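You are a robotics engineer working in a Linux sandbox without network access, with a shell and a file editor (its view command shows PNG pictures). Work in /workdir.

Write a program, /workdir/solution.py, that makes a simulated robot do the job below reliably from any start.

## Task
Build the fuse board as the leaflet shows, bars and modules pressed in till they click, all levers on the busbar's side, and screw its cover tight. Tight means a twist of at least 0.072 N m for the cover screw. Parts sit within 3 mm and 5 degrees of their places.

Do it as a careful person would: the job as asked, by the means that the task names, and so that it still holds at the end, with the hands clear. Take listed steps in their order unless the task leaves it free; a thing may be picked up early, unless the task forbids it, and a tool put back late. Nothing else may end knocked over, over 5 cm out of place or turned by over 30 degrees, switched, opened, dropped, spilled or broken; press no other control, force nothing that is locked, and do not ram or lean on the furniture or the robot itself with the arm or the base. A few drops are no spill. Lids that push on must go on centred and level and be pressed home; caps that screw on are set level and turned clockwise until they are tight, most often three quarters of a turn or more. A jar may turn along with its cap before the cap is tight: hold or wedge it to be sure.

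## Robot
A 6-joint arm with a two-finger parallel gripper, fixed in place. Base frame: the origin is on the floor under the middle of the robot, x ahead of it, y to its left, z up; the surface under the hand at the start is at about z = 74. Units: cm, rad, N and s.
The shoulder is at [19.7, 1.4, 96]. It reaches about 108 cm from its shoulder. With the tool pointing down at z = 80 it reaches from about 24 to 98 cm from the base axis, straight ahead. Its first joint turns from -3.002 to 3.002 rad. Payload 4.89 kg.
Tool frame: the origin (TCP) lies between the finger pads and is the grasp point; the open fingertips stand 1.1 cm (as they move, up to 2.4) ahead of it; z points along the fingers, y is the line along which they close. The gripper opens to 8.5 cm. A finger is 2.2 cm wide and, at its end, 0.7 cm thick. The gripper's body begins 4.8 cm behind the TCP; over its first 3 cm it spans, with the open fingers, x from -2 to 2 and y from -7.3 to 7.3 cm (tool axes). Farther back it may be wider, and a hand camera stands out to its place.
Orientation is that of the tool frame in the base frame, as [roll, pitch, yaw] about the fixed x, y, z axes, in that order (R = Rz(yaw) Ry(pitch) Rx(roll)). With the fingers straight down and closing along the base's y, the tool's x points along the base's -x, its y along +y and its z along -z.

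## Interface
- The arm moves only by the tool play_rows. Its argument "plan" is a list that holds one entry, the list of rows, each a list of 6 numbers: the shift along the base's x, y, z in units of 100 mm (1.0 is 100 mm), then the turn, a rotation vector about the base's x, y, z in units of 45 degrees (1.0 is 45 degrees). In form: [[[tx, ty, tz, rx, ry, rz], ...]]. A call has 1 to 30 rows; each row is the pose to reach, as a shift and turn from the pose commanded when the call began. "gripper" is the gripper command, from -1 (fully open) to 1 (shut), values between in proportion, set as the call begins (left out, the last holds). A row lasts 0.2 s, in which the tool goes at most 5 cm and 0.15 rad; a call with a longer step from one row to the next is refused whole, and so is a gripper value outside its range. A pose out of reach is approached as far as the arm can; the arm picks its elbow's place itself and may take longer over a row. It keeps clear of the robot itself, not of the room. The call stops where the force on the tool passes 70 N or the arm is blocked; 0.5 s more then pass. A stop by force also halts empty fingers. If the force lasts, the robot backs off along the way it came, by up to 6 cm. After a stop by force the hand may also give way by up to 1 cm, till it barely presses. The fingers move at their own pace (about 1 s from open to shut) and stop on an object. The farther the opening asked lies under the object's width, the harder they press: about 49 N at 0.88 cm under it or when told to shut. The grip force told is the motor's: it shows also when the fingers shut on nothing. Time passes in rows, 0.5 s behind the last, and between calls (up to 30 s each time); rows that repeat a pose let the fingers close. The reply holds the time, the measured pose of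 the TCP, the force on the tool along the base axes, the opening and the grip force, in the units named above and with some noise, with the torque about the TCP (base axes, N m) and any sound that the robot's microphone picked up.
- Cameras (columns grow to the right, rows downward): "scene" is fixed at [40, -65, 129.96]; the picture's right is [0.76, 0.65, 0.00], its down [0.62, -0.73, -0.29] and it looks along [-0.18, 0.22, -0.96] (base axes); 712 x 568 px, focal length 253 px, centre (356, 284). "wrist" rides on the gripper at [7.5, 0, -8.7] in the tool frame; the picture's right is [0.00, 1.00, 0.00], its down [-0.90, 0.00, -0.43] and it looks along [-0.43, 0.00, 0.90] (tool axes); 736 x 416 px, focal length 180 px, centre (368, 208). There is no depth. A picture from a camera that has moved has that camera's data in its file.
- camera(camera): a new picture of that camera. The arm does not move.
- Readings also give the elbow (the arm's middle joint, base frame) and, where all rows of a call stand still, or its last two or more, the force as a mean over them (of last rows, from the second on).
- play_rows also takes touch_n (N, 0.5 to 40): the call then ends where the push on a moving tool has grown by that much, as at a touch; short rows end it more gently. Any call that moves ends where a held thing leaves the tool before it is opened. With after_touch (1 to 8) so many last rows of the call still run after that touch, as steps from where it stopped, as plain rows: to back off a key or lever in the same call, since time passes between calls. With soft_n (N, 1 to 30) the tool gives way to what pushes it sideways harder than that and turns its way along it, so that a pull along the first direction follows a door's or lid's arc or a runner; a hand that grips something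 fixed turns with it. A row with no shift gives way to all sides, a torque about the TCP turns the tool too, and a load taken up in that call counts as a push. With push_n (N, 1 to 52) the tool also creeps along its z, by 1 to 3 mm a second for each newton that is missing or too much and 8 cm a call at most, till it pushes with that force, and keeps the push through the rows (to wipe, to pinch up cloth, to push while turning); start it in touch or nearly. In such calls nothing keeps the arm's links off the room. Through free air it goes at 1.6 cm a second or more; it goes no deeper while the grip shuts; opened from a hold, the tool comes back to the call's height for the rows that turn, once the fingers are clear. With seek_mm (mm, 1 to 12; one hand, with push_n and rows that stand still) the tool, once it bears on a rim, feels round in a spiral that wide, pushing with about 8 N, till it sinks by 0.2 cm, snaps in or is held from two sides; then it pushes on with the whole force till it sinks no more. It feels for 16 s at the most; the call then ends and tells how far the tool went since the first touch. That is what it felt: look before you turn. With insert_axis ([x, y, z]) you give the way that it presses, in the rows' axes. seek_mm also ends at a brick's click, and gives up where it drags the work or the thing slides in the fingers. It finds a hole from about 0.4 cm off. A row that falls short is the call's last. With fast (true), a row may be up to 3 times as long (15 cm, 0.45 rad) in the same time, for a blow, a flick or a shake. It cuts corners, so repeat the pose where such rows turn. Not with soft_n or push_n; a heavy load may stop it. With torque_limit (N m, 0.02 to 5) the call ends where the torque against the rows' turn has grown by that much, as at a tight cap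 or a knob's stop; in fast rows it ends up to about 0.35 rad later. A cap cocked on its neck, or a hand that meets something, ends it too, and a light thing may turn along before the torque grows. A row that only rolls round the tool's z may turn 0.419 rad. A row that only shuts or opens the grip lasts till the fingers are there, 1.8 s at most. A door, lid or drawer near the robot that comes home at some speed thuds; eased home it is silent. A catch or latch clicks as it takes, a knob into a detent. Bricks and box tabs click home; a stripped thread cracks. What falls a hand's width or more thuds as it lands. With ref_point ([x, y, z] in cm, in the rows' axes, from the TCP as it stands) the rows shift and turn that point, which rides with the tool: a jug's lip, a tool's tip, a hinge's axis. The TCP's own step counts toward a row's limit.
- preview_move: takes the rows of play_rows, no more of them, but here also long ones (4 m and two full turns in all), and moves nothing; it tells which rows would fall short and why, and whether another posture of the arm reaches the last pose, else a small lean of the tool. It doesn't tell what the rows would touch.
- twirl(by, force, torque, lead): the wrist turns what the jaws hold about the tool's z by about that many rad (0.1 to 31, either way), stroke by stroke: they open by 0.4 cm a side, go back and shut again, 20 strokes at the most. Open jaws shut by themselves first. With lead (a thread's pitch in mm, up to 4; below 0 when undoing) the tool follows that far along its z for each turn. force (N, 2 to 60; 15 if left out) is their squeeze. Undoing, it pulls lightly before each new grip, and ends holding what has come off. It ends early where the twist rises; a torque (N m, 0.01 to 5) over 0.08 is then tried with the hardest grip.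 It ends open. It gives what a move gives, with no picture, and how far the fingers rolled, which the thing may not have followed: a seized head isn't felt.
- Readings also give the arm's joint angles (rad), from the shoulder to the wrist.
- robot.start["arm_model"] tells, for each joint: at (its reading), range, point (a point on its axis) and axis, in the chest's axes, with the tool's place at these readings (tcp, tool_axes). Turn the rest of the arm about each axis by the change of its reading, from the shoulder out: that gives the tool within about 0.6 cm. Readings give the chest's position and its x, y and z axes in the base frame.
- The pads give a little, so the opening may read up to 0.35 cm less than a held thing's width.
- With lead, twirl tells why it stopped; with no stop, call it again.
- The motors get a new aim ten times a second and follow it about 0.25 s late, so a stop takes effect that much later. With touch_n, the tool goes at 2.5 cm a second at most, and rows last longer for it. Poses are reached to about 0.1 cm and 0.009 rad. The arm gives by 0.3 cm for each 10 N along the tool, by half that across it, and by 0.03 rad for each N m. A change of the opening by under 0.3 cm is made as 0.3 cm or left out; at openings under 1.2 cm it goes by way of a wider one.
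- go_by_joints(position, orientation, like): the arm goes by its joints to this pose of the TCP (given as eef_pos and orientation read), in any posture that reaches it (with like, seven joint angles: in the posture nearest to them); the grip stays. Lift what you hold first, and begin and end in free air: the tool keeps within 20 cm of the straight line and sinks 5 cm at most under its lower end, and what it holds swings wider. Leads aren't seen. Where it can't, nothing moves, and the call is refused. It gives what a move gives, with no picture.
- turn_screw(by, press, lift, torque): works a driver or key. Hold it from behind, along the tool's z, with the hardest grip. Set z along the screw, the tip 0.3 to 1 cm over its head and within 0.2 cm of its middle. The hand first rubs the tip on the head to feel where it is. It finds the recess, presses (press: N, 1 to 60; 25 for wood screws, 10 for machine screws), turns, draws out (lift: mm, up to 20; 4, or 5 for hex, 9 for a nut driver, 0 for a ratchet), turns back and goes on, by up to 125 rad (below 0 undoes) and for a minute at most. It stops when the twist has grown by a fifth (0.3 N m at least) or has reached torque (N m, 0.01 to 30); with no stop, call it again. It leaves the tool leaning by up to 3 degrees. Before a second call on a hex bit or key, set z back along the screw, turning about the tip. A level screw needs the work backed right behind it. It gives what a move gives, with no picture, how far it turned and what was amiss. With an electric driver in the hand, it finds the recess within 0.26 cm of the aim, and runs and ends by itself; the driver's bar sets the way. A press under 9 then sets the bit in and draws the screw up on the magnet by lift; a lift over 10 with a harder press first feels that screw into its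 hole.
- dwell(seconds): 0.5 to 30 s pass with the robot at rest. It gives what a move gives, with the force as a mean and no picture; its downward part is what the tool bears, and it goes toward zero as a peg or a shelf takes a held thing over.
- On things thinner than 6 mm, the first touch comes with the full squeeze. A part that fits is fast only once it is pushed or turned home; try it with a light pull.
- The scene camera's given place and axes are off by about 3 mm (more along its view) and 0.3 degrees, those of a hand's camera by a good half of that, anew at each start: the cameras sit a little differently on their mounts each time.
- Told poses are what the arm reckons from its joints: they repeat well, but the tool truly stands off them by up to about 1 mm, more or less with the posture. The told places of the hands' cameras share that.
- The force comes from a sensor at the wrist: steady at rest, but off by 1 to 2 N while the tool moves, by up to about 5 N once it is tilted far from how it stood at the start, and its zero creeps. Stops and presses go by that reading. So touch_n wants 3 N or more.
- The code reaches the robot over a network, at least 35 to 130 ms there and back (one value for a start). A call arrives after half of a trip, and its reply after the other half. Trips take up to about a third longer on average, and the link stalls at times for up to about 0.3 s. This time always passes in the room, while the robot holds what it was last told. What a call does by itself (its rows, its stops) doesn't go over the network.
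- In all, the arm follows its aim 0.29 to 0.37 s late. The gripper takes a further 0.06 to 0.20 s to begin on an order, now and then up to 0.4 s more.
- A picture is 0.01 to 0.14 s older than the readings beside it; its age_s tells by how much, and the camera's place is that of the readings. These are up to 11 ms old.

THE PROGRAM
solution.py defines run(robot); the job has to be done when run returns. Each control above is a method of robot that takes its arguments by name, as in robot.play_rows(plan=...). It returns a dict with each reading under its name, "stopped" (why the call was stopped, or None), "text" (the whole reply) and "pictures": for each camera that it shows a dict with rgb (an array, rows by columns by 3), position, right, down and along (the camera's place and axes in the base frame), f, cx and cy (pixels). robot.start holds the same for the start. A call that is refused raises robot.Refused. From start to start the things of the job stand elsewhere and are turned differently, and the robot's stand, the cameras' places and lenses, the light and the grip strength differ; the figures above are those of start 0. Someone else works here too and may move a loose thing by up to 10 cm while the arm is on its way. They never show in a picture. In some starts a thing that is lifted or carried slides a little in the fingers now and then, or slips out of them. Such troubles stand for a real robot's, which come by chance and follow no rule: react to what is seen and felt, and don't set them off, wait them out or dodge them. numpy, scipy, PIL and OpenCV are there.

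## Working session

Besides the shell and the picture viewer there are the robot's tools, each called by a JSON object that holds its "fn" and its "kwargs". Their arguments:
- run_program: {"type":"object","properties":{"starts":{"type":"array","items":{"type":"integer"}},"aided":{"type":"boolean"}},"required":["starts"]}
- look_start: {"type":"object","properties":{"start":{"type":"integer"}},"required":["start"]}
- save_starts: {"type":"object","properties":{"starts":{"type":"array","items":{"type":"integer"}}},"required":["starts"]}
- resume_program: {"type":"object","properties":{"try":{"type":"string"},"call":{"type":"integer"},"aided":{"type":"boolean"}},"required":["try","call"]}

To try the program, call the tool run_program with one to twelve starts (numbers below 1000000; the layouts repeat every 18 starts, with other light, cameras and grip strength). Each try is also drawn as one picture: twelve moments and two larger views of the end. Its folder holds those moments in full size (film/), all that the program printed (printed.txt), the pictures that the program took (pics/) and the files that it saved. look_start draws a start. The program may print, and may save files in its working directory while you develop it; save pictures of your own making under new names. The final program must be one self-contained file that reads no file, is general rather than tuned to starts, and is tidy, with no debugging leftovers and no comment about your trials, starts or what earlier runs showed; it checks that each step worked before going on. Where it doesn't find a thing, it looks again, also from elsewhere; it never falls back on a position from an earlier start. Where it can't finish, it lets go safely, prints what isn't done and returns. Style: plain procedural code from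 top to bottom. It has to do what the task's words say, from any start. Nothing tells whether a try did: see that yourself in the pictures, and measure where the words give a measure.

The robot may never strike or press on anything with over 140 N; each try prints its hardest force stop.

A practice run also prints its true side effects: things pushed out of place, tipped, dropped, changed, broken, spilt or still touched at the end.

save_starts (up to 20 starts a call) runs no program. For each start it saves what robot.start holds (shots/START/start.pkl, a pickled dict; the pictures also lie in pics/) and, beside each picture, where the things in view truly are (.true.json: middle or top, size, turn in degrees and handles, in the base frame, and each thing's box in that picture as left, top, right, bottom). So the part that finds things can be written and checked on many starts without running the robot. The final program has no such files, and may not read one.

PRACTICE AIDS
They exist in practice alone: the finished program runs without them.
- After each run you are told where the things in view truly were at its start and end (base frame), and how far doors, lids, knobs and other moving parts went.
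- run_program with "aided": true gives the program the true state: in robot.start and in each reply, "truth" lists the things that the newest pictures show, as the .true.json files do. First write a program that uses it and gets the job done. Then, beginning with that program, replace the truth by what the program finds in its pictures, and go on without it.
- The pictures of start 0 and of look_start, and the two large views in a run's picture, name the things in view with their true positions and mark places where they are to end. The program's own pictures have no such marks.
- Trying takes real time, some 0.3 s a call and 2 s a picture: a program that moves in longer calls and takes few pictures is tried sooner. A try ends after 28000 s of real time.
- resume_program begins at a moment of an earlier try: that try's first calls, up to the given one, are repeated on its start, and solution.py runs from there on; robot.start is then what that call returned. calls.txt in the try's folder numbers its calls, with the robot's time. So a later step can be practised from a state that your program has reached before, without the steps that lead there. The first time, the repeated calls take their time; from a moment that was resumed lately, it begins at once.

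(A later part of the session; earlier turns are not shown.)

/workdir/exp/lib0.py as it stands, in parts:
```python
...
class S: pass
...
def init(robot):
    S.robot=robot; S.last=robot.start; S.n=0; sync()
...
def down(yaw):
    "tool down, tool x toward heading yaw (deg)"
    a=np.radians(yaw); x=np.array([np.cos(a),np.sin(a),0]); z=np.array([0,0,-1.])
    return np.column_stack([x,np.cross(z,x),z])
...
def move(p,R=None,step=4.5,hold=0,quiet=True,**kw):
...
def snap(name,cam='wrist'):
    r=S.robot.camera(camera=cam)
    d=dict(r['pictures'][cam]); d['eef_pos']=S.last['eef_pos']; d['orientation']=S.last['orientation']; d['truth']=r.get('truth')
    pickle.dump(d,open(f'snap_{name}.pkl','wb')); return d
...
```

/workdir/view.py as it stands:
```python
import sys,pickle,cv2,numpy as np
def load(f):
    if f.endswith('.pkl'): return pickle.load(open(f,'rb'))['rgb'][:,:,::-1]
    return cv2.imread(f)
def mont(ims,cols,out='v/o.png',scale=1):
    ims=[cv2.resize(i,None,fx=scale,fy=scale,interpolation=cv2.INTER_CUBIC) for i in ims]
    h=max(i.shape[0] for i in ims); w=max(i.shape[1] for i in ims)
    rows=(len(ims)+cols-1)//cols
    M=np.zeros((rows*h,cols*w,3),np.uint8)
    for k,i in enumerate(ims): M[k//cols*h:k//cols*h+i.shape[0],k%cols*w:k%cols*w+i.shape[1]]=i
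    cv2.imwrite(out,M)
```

View /workdir/v/o.png

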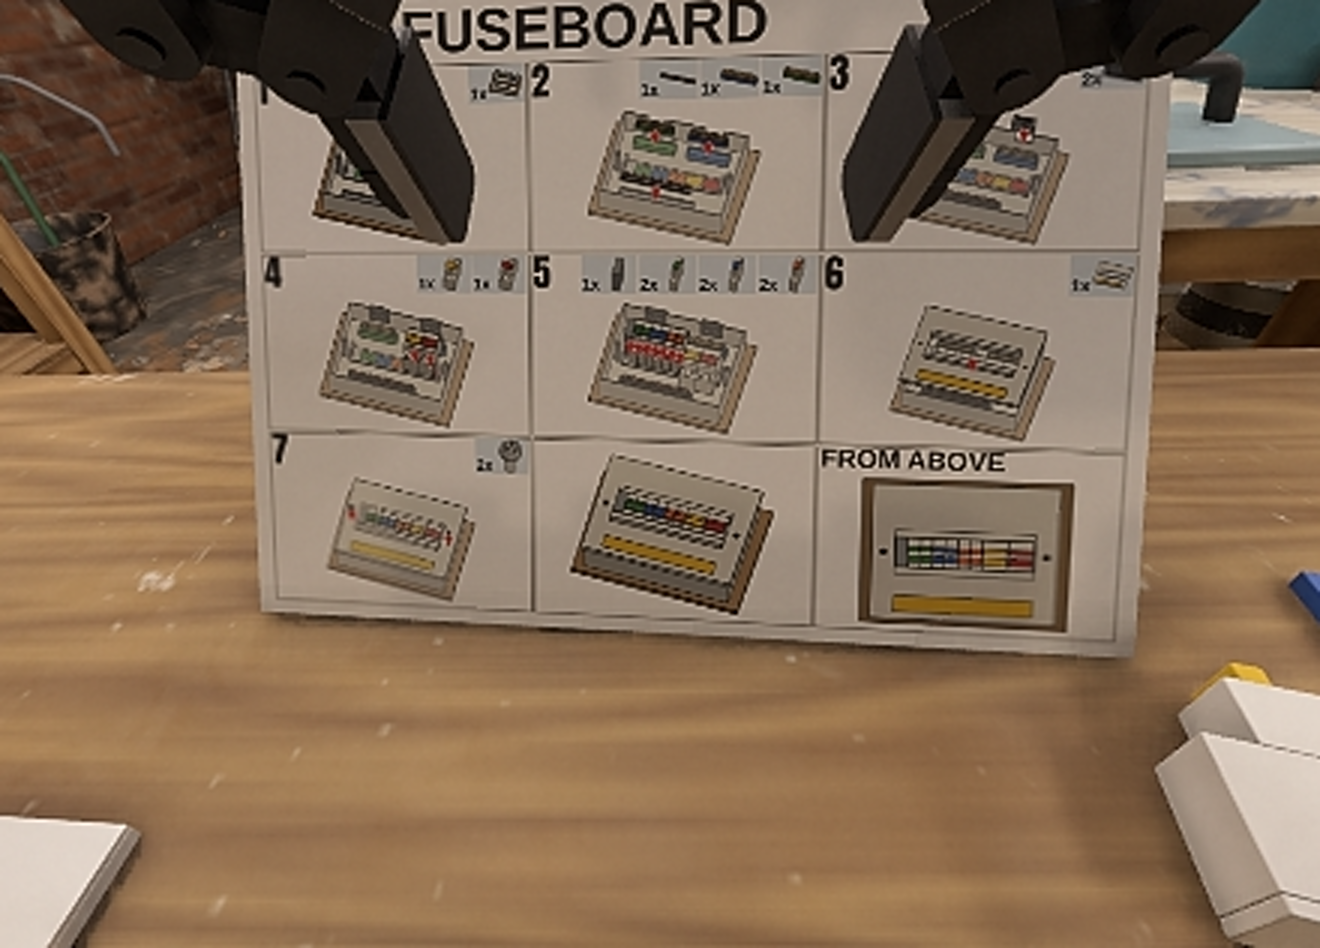

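```bash
cd /workdir; python3 -c "
from view import *
mont([load(f'runs/004_start4/snap_leaf{k}.pkl')[::-1,::-1][90:416,170:570] for k in ('00','01','02','10','11','12','20','21','22')],3,scale=1.6)
mont([load(f'runs/004_start4/snap_{k}.pkl')[::-1,::-1] for k in ('case','tools','small','mods')],2,scale=1.35,out='v/o2.png')
"
```

```text
(no output)
```

View /workdir/v/o.png

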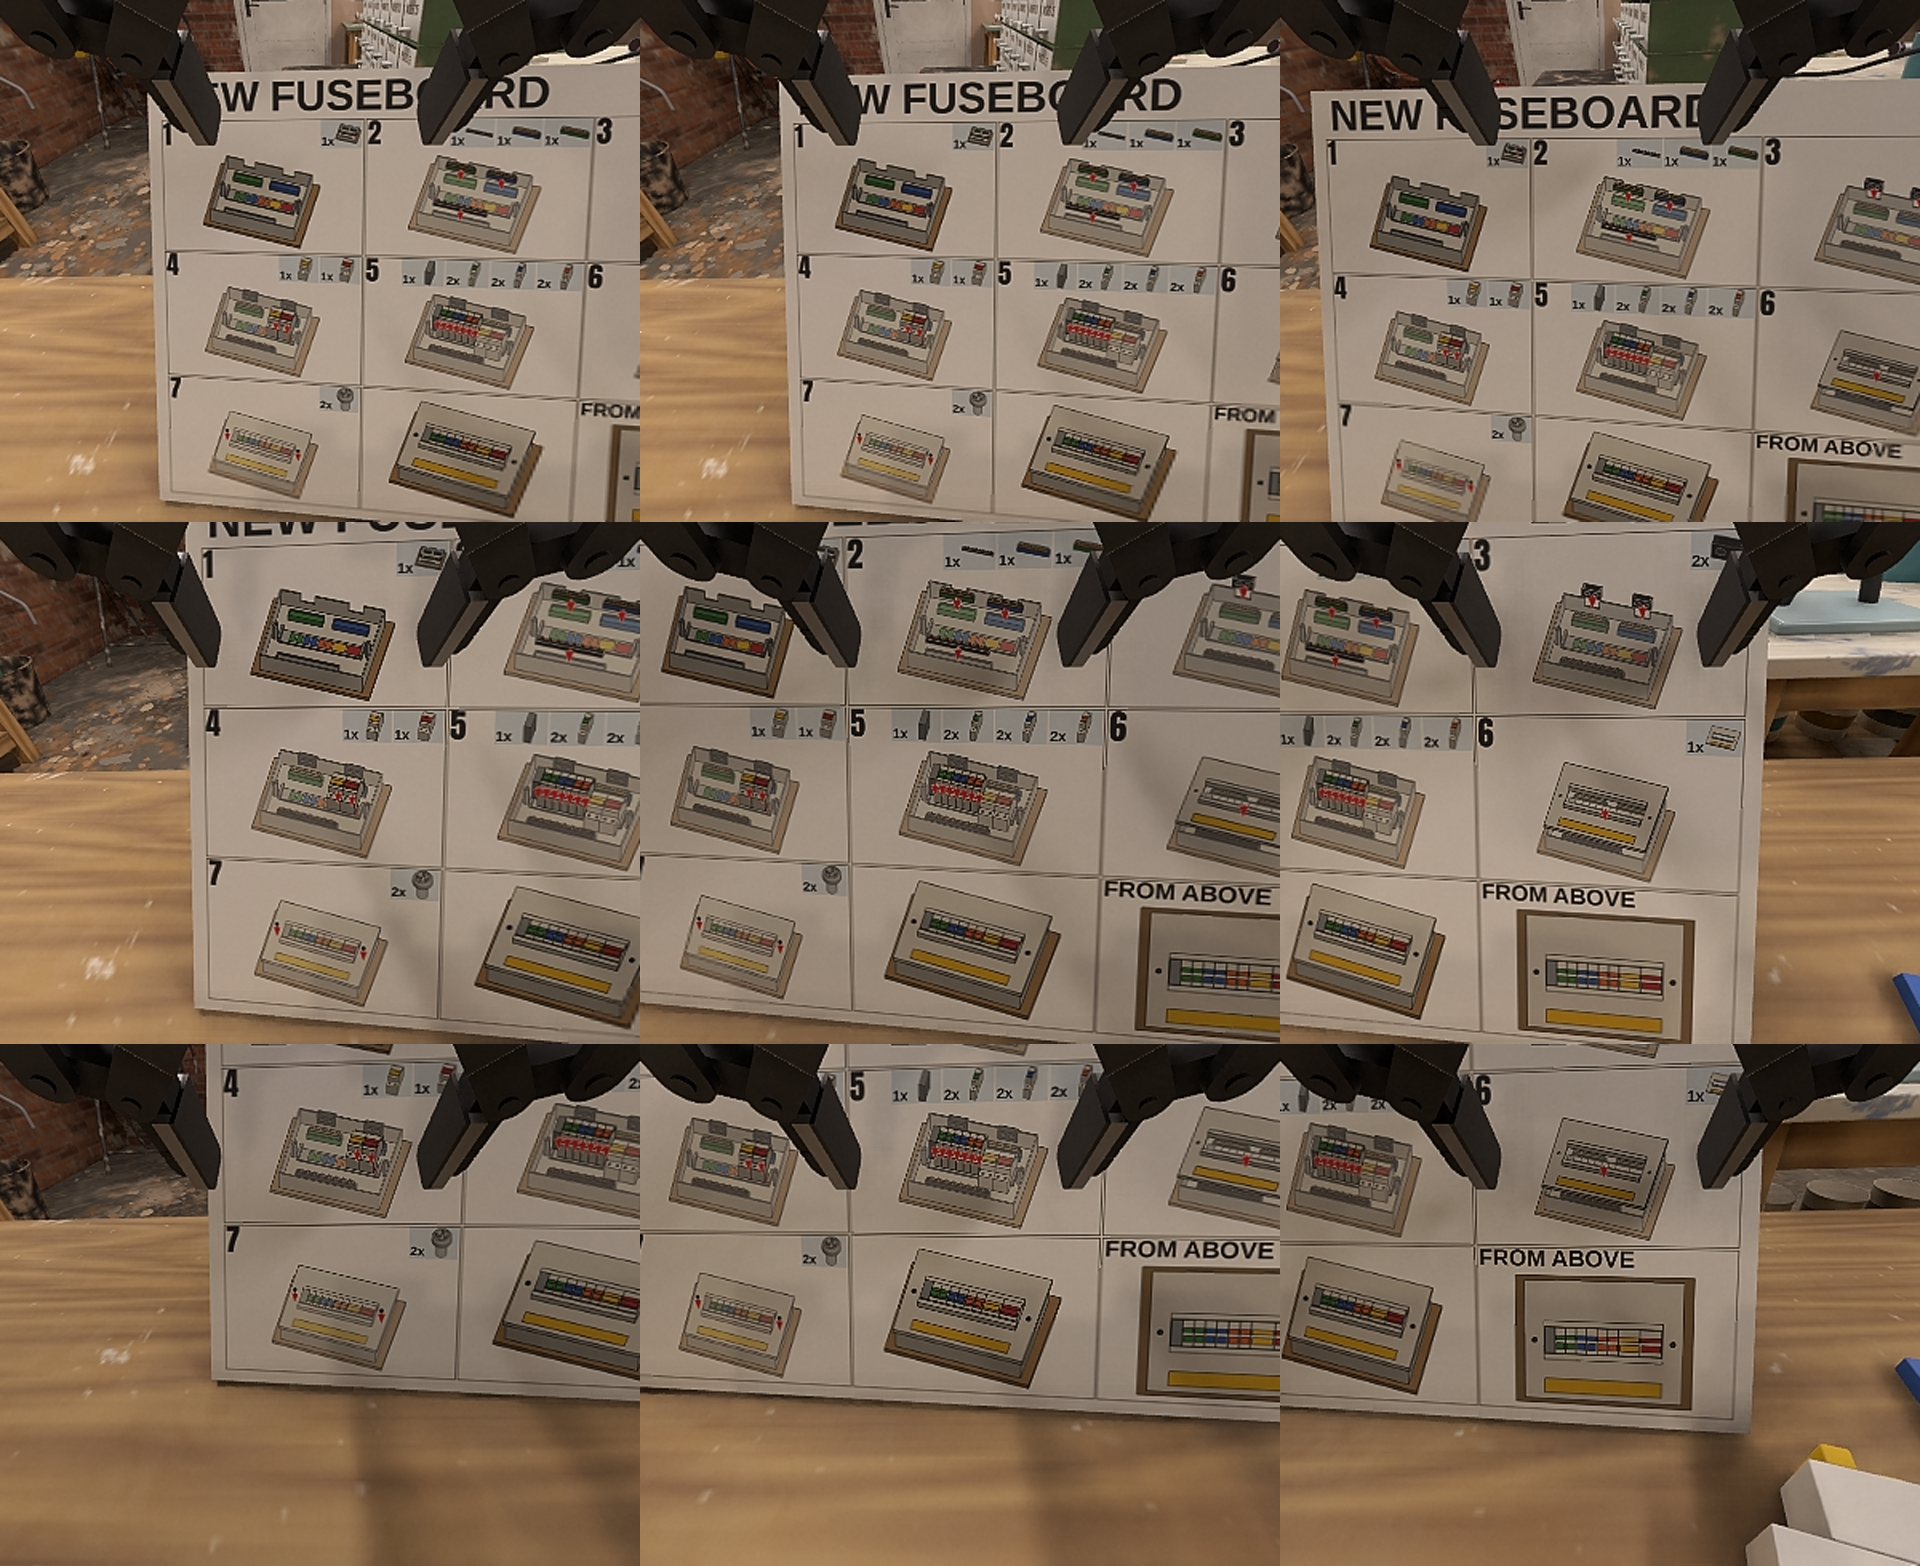

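View /workdir/v/o2.png

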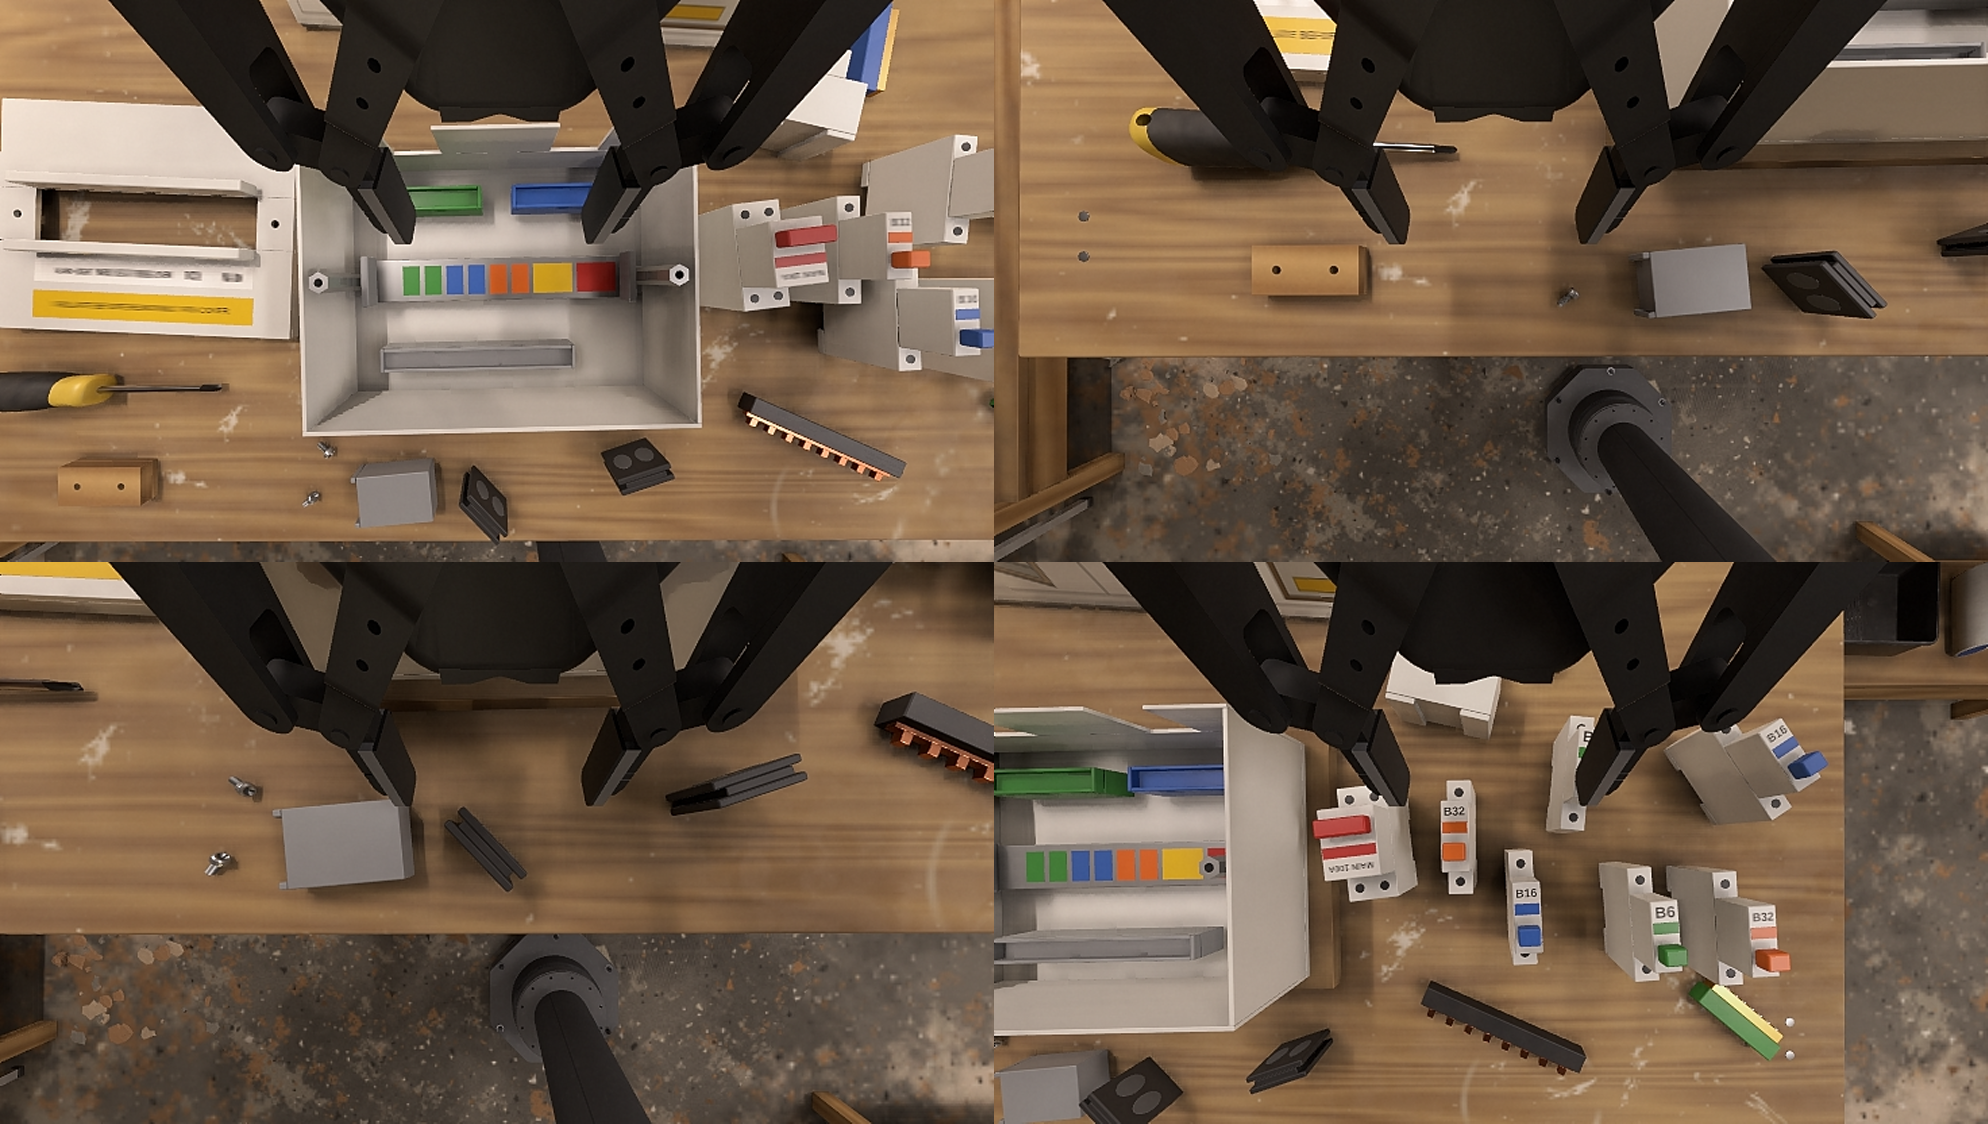

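```bash
cd /workdir
cat > exp/e2.py <<'EOF'
def over(name,t,h,yaw,ahead=1.0,safe=90):
    R=down(yaw); t=np.array(t,float)
    p=np.array([t[0],t[1],h])-R[:,0]*(7.5-ahead)
    move([S.p[0],S.p[1],max(safe,S.p[2])]); 
    while True:
        cur=np.degrees(np.arctan2(S.R[1,0],S.R[0,0])); cur=(cur+40)%360-40
        if abs(yaw-cur)<170: break
        move(S.p,down(cur+np.sign(yaw-cur)*90))
    move([p[0],p[1],safe],R); move(p,R,hold=1); snap(name)
def run(robot):
    init(robot)
    c=np.array([65.3,-38.3,0]); a=np.radians(-134); X=np.array([np.cos(a),np.sin(a),0]); Y=np.array([-X[1],X[0],0])
    move([60,-30,95])
    for k,(x,y,yaw) in enumerate([(0,0,136),(-8,0,136),(8,0,136),(-5,6,136),(5,6,136),(-8,-6,136),(4,-6,136),(-9,0,226),(9,0,226),(0,5,226),(0,-5,226),(-9,0,46),(9,0,46),(0,0,46)]):
        over(f'case{k}',c+X*x+Y*y,83.5,yaw,safe=83.5)
    over('caseh',c,98,136,ahead=0)
    for n,t,h in (('main',[52.5,-53.6,0],84),('blue',[41.2,-58.2,0],84),('rcd',[58.4,-67.5,0],84),('earth',[19.9,-64.3,0],78),('bus',[33.8,-48.7,0],79),('entry',[45.1,-35.2,0],79.5),('blank',[58.2,-17.7,0],79.5),('screw',[63,-16,0],77.5),('block',[71,-3,0],79),('driver',[78,-8,0],80)):
        for yaw in (60,140,230):
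            if n=='screw' and yaw!=230: continue
            over(f'{n}{yaw}',t,h,yaw,safe=86)
    over('cover0',[91.8,-19.6,0],80,165,ahead=10)
    over('cover1',[84,-26,0],80,136,ahead=3)
    over('cover2',[84,-26,0],80,226,ahead=0)
EOF
cat exp/lib0.py exp/e2.py > solution.py
```

```text
(no output)
```

{"fn": "run_program", "kwargs": {"starts": [4]}}

```text
start 4: the program ran to its end; ended at 260 s after 194 calls; force stops 2, the hardest at 70 N; side effects: none; picture: runs/005_start4/film.png
truly, at the start (base frame, cm): fuse board case middle [65.3, -38.3, 77.7], turned -134.0 degrees; cable entry middle [45.1, -35.2, 75.7], turned -117.0 degrees; cable entry middle [52.2, -23.3, 75.7], turned 178.0 degrees; fuse board cover middle [91.8, -19.6, 75.3], turned -138.0 degrees; earth bar middle [19.9, -64.3, 74.6], turned 5.0 degrees; neutral bar middle [55.7, -77.4, 74.6], turned -55.0 degrees; busbar middle [33.8, -48.7, 74.6], turned -159.0 degrees; main switch middle [52.5, -53.6, 77.9], turned 52.0 degrees; earth leakage switch middle [58.4, -67.5, 75.8], turned -57.0 degrees; orange lever breaker middle [29.8, -67.5, 77.9], turned -132.0 degrees; orange lever breaker middle [48.0, -58.6, 77.9], turned -134.0 degrees; blue lever breaker middle [41.2, -58.2, 77.9], turned -132.0 degrees; blue lever breaker middle [36.8, -76.9, 77.9], turned -101.0 degrees; green lever breaker middle [45.3, -67.8, 77.9], turned -140.0 degrees; green lever breaker middle [34.3, -63.4, 77.9], turned -131.0 degrees; blanking module middle [58.2, -17.7, 74.9], turned -130.0 degrees
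truly, at the end (base frame, cm): fuse board case middle [65.3, -38.3, 77.7], turned -134.0 degrees; cable entry middle [45.1, -35.2, 75.7], turned -117.0 degrees; cable entry middle [52.2, -23.3, 75.7], turned 178.0 degrees; fuse board cover middle [91.8, -19.6, 75.3], turned -138.0 degrees; earth bar middle [19.9, -64.3, 74.6], turned 5.0 degrees; neutral bar middle [55.7, -77.4, 74.6], turned -55.0 degrees; busbar middle [33.8, -48.7, 74.6], turned -159.0 degrees; main switch middle [52.5, -53.6, 77.9], turned 52.0 degrees; earth leakage switch middle [58.4, -67.5, 75.8], turned -57.0 degrees; orange lever breaker middle [29.7, -67.5, 77.9], turned -131.0 degrees; orange lever breaker middle [48.0, -58.6, 77.9], turned -134.0 degrees; blue lever breaker middle [41.2, -58.2, 77.9], turned -132.0 degrees; blue lever breaker middle [36.8, -76.9, 77.9], turned -101.0 degrees; green lever breaker middle [45.3, -67.8, 77.9], turned -140.0 degrees; green lever breaker middle [34.3, -63.4, 77.9], turned -131.0 degrees; blanking module middle [58.2, -17.7, 74.9], turned -130.0 degrees
STOP t: 134.2 | eef_pos: [24.98, -68.43, 82.09] | orientation: [3.136, -0.003, 2.447] | contact_force: [0.6, -0.3, 3.5] | torque: [0.07, -0.06, -0.02] | gripper_width: 8.53 | grip_force: 0.0 | joint angles: [-1.491, 0.703, 0.0, 1.464, 2.161, 1.569, -0.796] | stops so far: 1, the hardest at 70 N | stopped in row 3: the force on the tool passed its limit at 70 N (the readings are from after the stop); the commanded pose is now the measured one
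STOP t: 173.6 | eef_pos: [50.15, -39.34, 82.47] | orientation: [3.137, -0.009, 2.445] | contact_force: [-0.7, -1.1, 2.8] | torque: [0.07, -0.08, -0.01] | gripper_width: 8.53 | grip_force: 0.1 | joint angles: [-0.958, 0.475, 0.0, 1.857, 2.321, 1.567, -0.26] | stops so far: 2, the hardest at 70 N | stopped in row 3: the force on the tool passed its limit at 70 N (the readings are from after the stop); the commanded pose is now the measured one
```

```bash
cd /workdir; python3 -c "
from view import *
L=lambda k: load(f'runs/005_start4/snap_{k}.pkl')[::-1,::-1]
mont([L(k)[110:416,60:676] for k in ('case1','case2','case3','case5','case9','case7')],2,scale=1.6)
mont([L(k)[170:416,230:510] for k in ('main60','blue140','rcd60','rcd230','earth60','earth230','bus60','bus230','entry60','entry230','blank60','screw230')],4,scale=1.8,out='v/o2.png')
"
```

```text
(no output)
```

View /workdir/v/o.png

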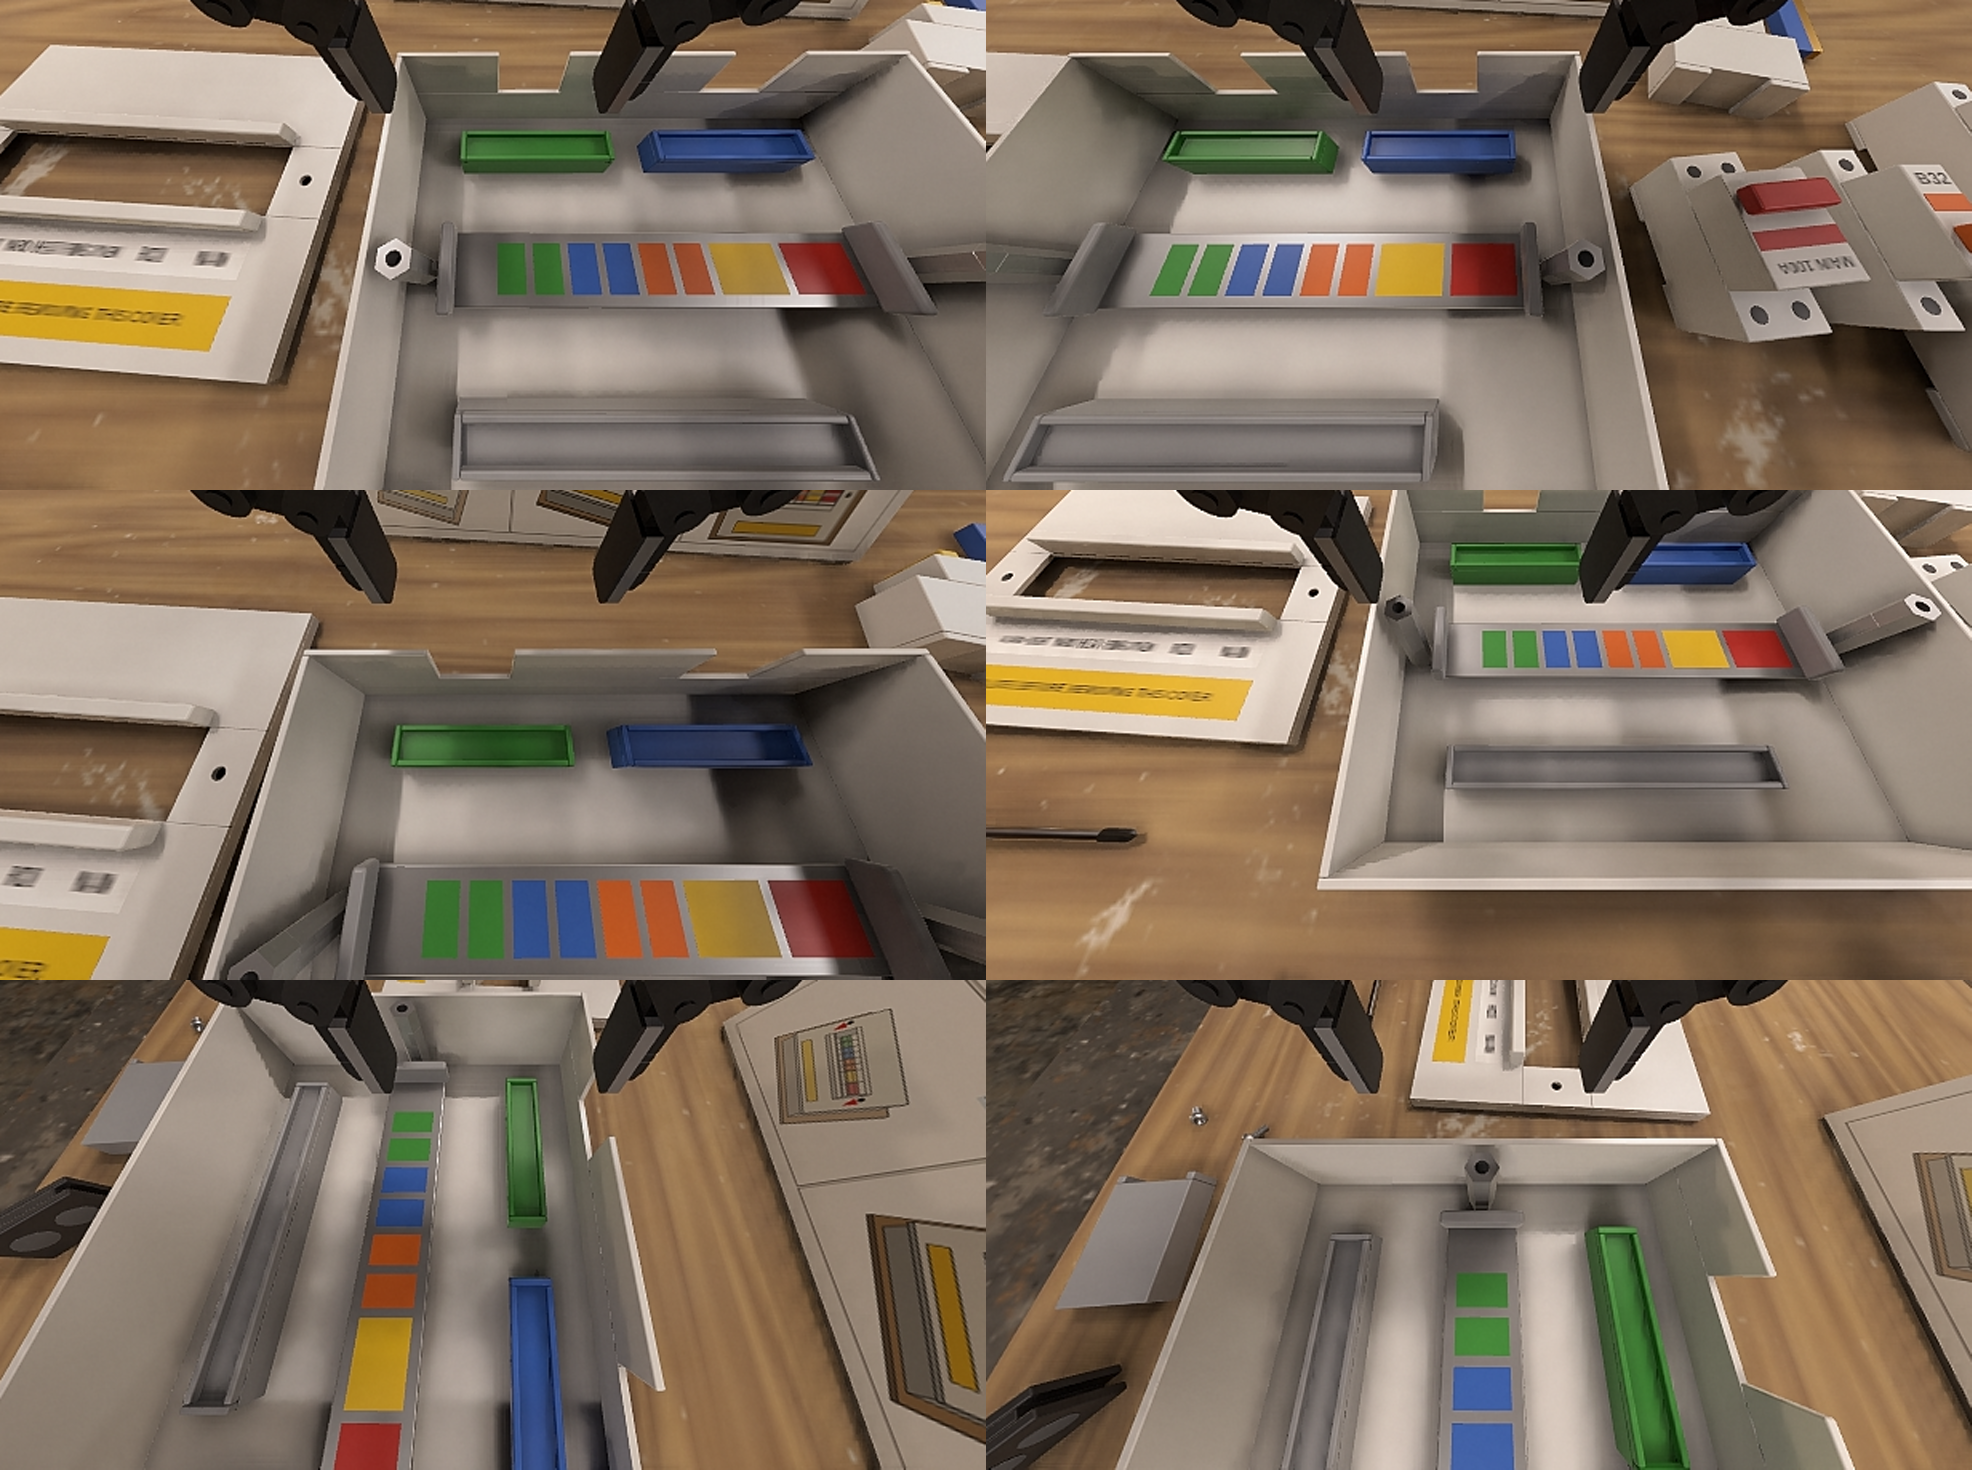

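View /workdir/v/o2.png

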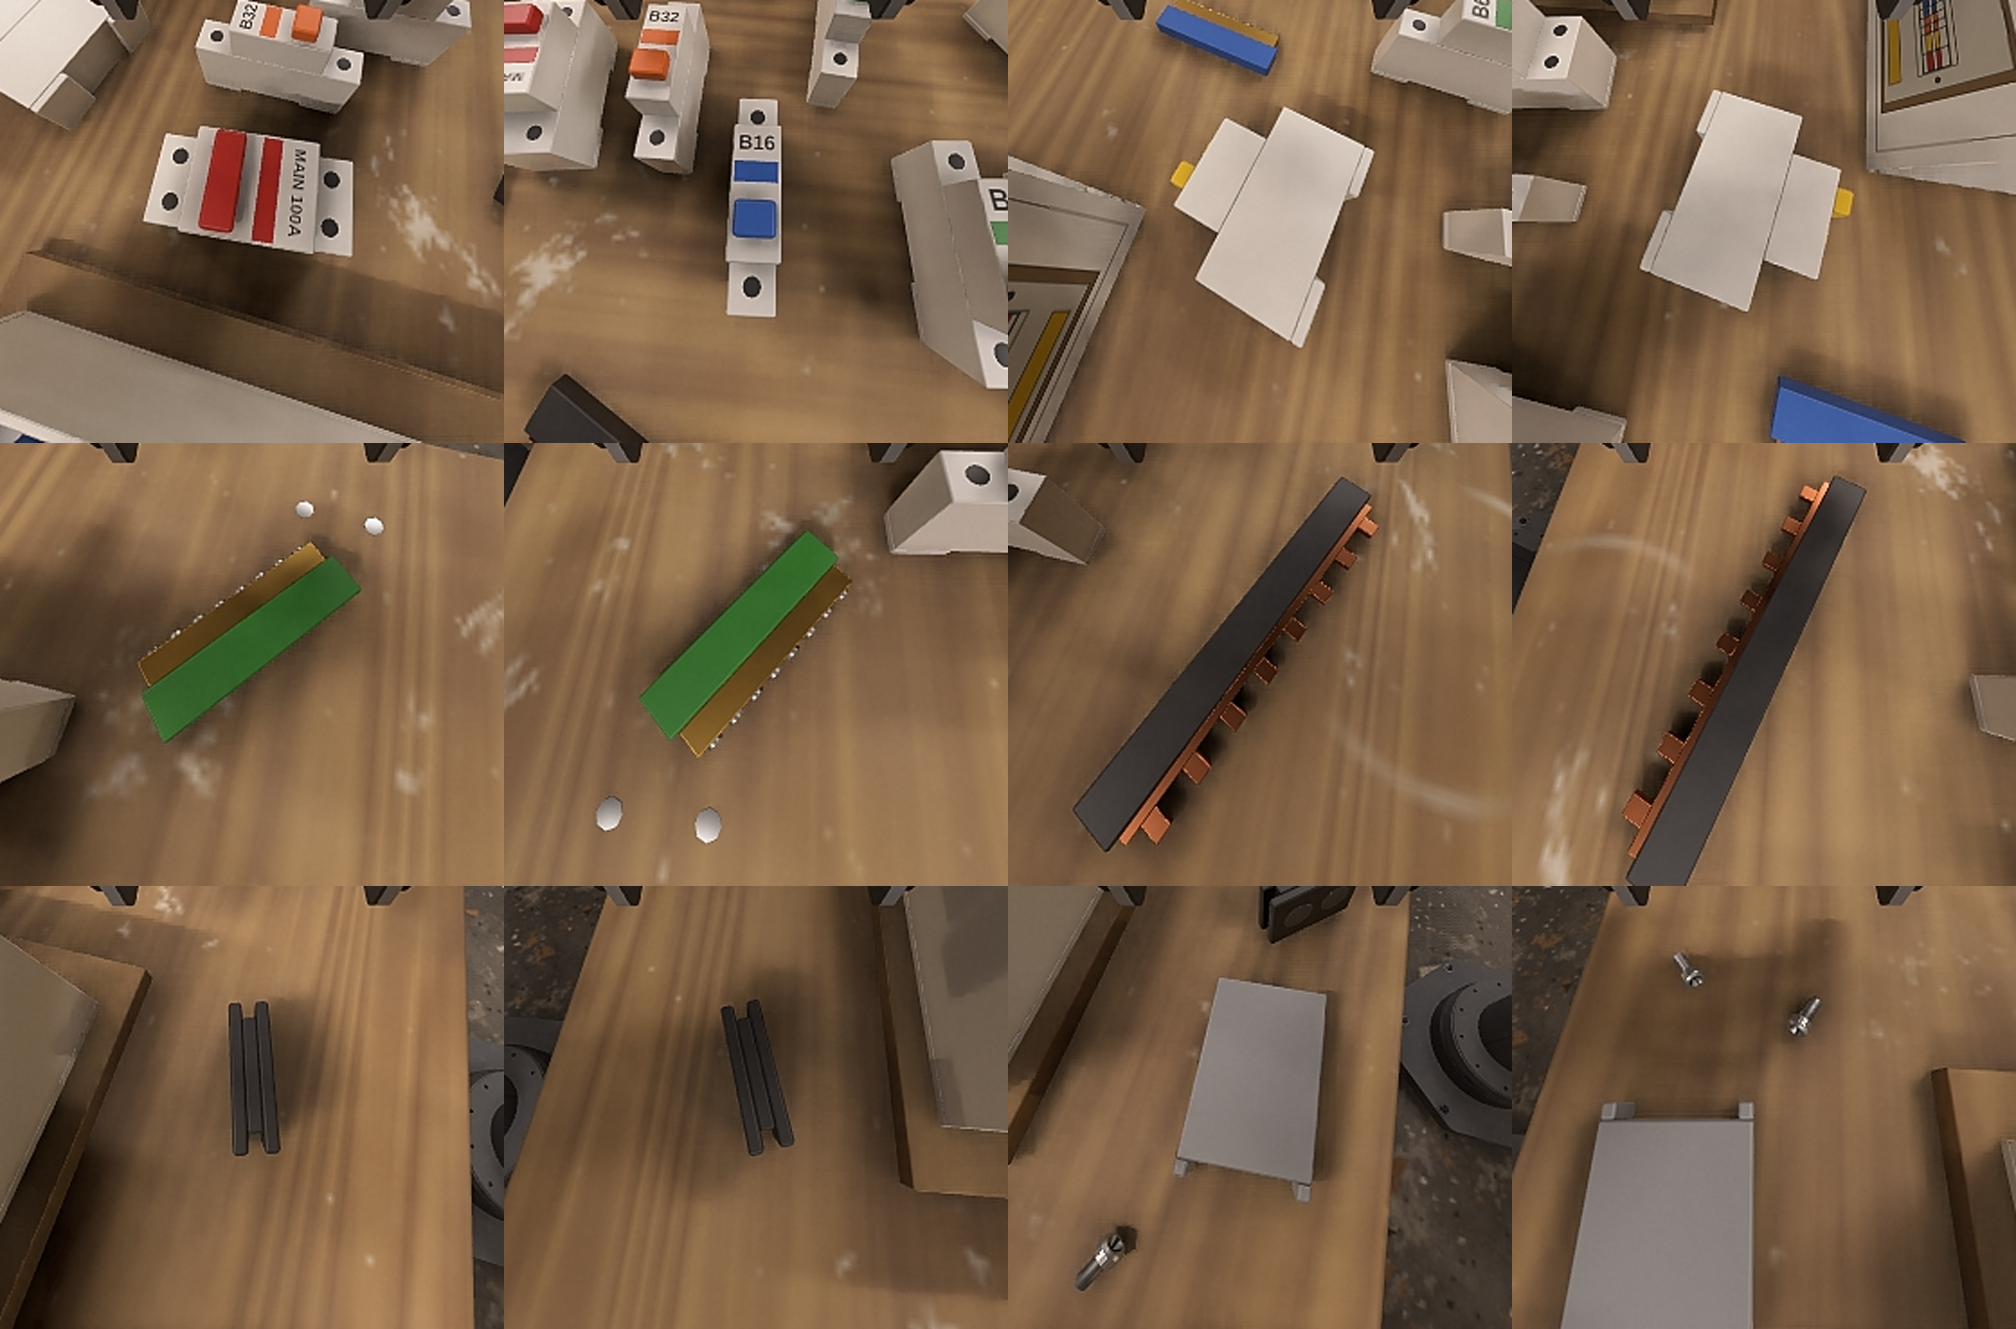

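```bash
cd /workdir; cat > meas.py <<'EOF'
import pickle,cv2,glob,numpy as np
from scipy.spatial.transform import Rotation as Rot
def L(f):
    d=pickle.load(open(f,'rb')); d['C']=np.column_stack([d['right'],d['down'],d['along']]); return d
def proj(v,P):
    q=(P-v['position'])@v['C']; return np.stack([v['cx']+v['f']*q[...,0]/q[...,2],v['cy']+v['f']*q[...,1]/q[...,2]],-1)
def Rz(a): return Rot.from_euler('z',a,degrees=True).as_matrix()
def rect(v,o,R,xr,yr,z,s=30,off=-0.5):
    x=np.arange(xr[0],xr[1],1/s); y=np.arange(yr[1],yr[0],-1/s); X,Y=np.meshgrid(x,y)
    P=np.stack([X,Y,X*0+z],-1)@R.T+o; uv=(proj(v,P)+off).astype(np.float32)
    return cv2.remap(v['rgb'],uv[...,0],uv[...,1],cv2.INTER_CUBIC)
def grid(im,xr,yr,s,step=1):
    im=im.copy()
    for x in np.arange(np.ceil(xr[0]),xr[1],step):
        u=int(round((x-xr[0])*s)); im[::6,u]=(0,255,255); cv2.putText(im,f'{x:g}',(u+2,10),0,0.35,(255,255,0))
    for y in np.arange(np.ceil(yr[0]),yr[1],step):
        u=int(round((yr[1]-y)*s)); 
        if u<len(im): im[u,::6]=(0,255,255); cv2.putText(im,f'{y:g}',(2,u-2),0,0.35,(255,255,0))
    return im
def sweep(vs,o,R,xr,yr,zs):
    out=[]
    for z in zs:
        g=[cv2.GaussianBlur(rect(v,o,R,xr,yr,z,20).astype(np.float32),(0,0),1) for v in vs]
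        g=[np.concatenate([cv2.Sobel(a,-1,1,0).ravel(),cv2.Sobel(a,-1,0,1).ravel()]) for a in g]
        g=np.array([a/np.linalg.norm(a) for a in g]); out.append(np.linalg.norm(g.mean(0)))
    return round(float(zs[int(np.argmax(out))]),2),round(float(max(out)),2)
EOF
python3 -c "
from meas import *
V=lambda k:L(f'runs/005_start4/snap_{k}.pkl')
o=np.array([65.3,-38.3,74]);R=Rz(-134)
zs=np.arange(0.5,8,0.05)
print(V('case0')['position'],V('case0')['right'],V('case0')['f'],V('case0')['eef_pos'],V('case0')['orientation'])
print('rail',sweep([V('case1'),V('case2'),V('case0')],o,R,(-7,7),(-2.5,1),zs))
print('green',sweep([V('case3'),V('case4'),V('case1')],o,R,(-10,-1),(4.5,8),zs))
print('bus',sweep([V('case5'),V('case6')],o,R,(-10,6),(-8,-5),zs))
print('post',sweep([V('case1'),V('case7'),V('case0')],o,R,(-12.8,-11),(-2,1),zs))
print('rim',sweep([V('case1'),V('case7'),V('caseh')],o,R,(-13.6,-12.6),(-9,5),zs))
a=grid(rect(V('caseh'),o,R,(-17,17),(-12.5,12.5),7.4),(-17,17),(-12.5,12.5),30)
b=grid(rect(V('caseh'),o,R,(-17,17),(-12.5,12.5),3.0),(-17,17),(-12.5,12.5),30)
cv2.imwrite('v/o.png',np.hstack([a,b])[:,:,::-1])
"
```

```text
[ 64.64 -37.57  92.21] [0.6956 0.7185 0.0028] 179.8 [69.99, -42.82, 83.49] [3.138, 0.002, 2.374]
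rail (2.95, 0.86)
green (3.5, 0.88)
bus (3.6, 0.92)
post (7.3, 0.76)
rim (5.4, 0.71)
```

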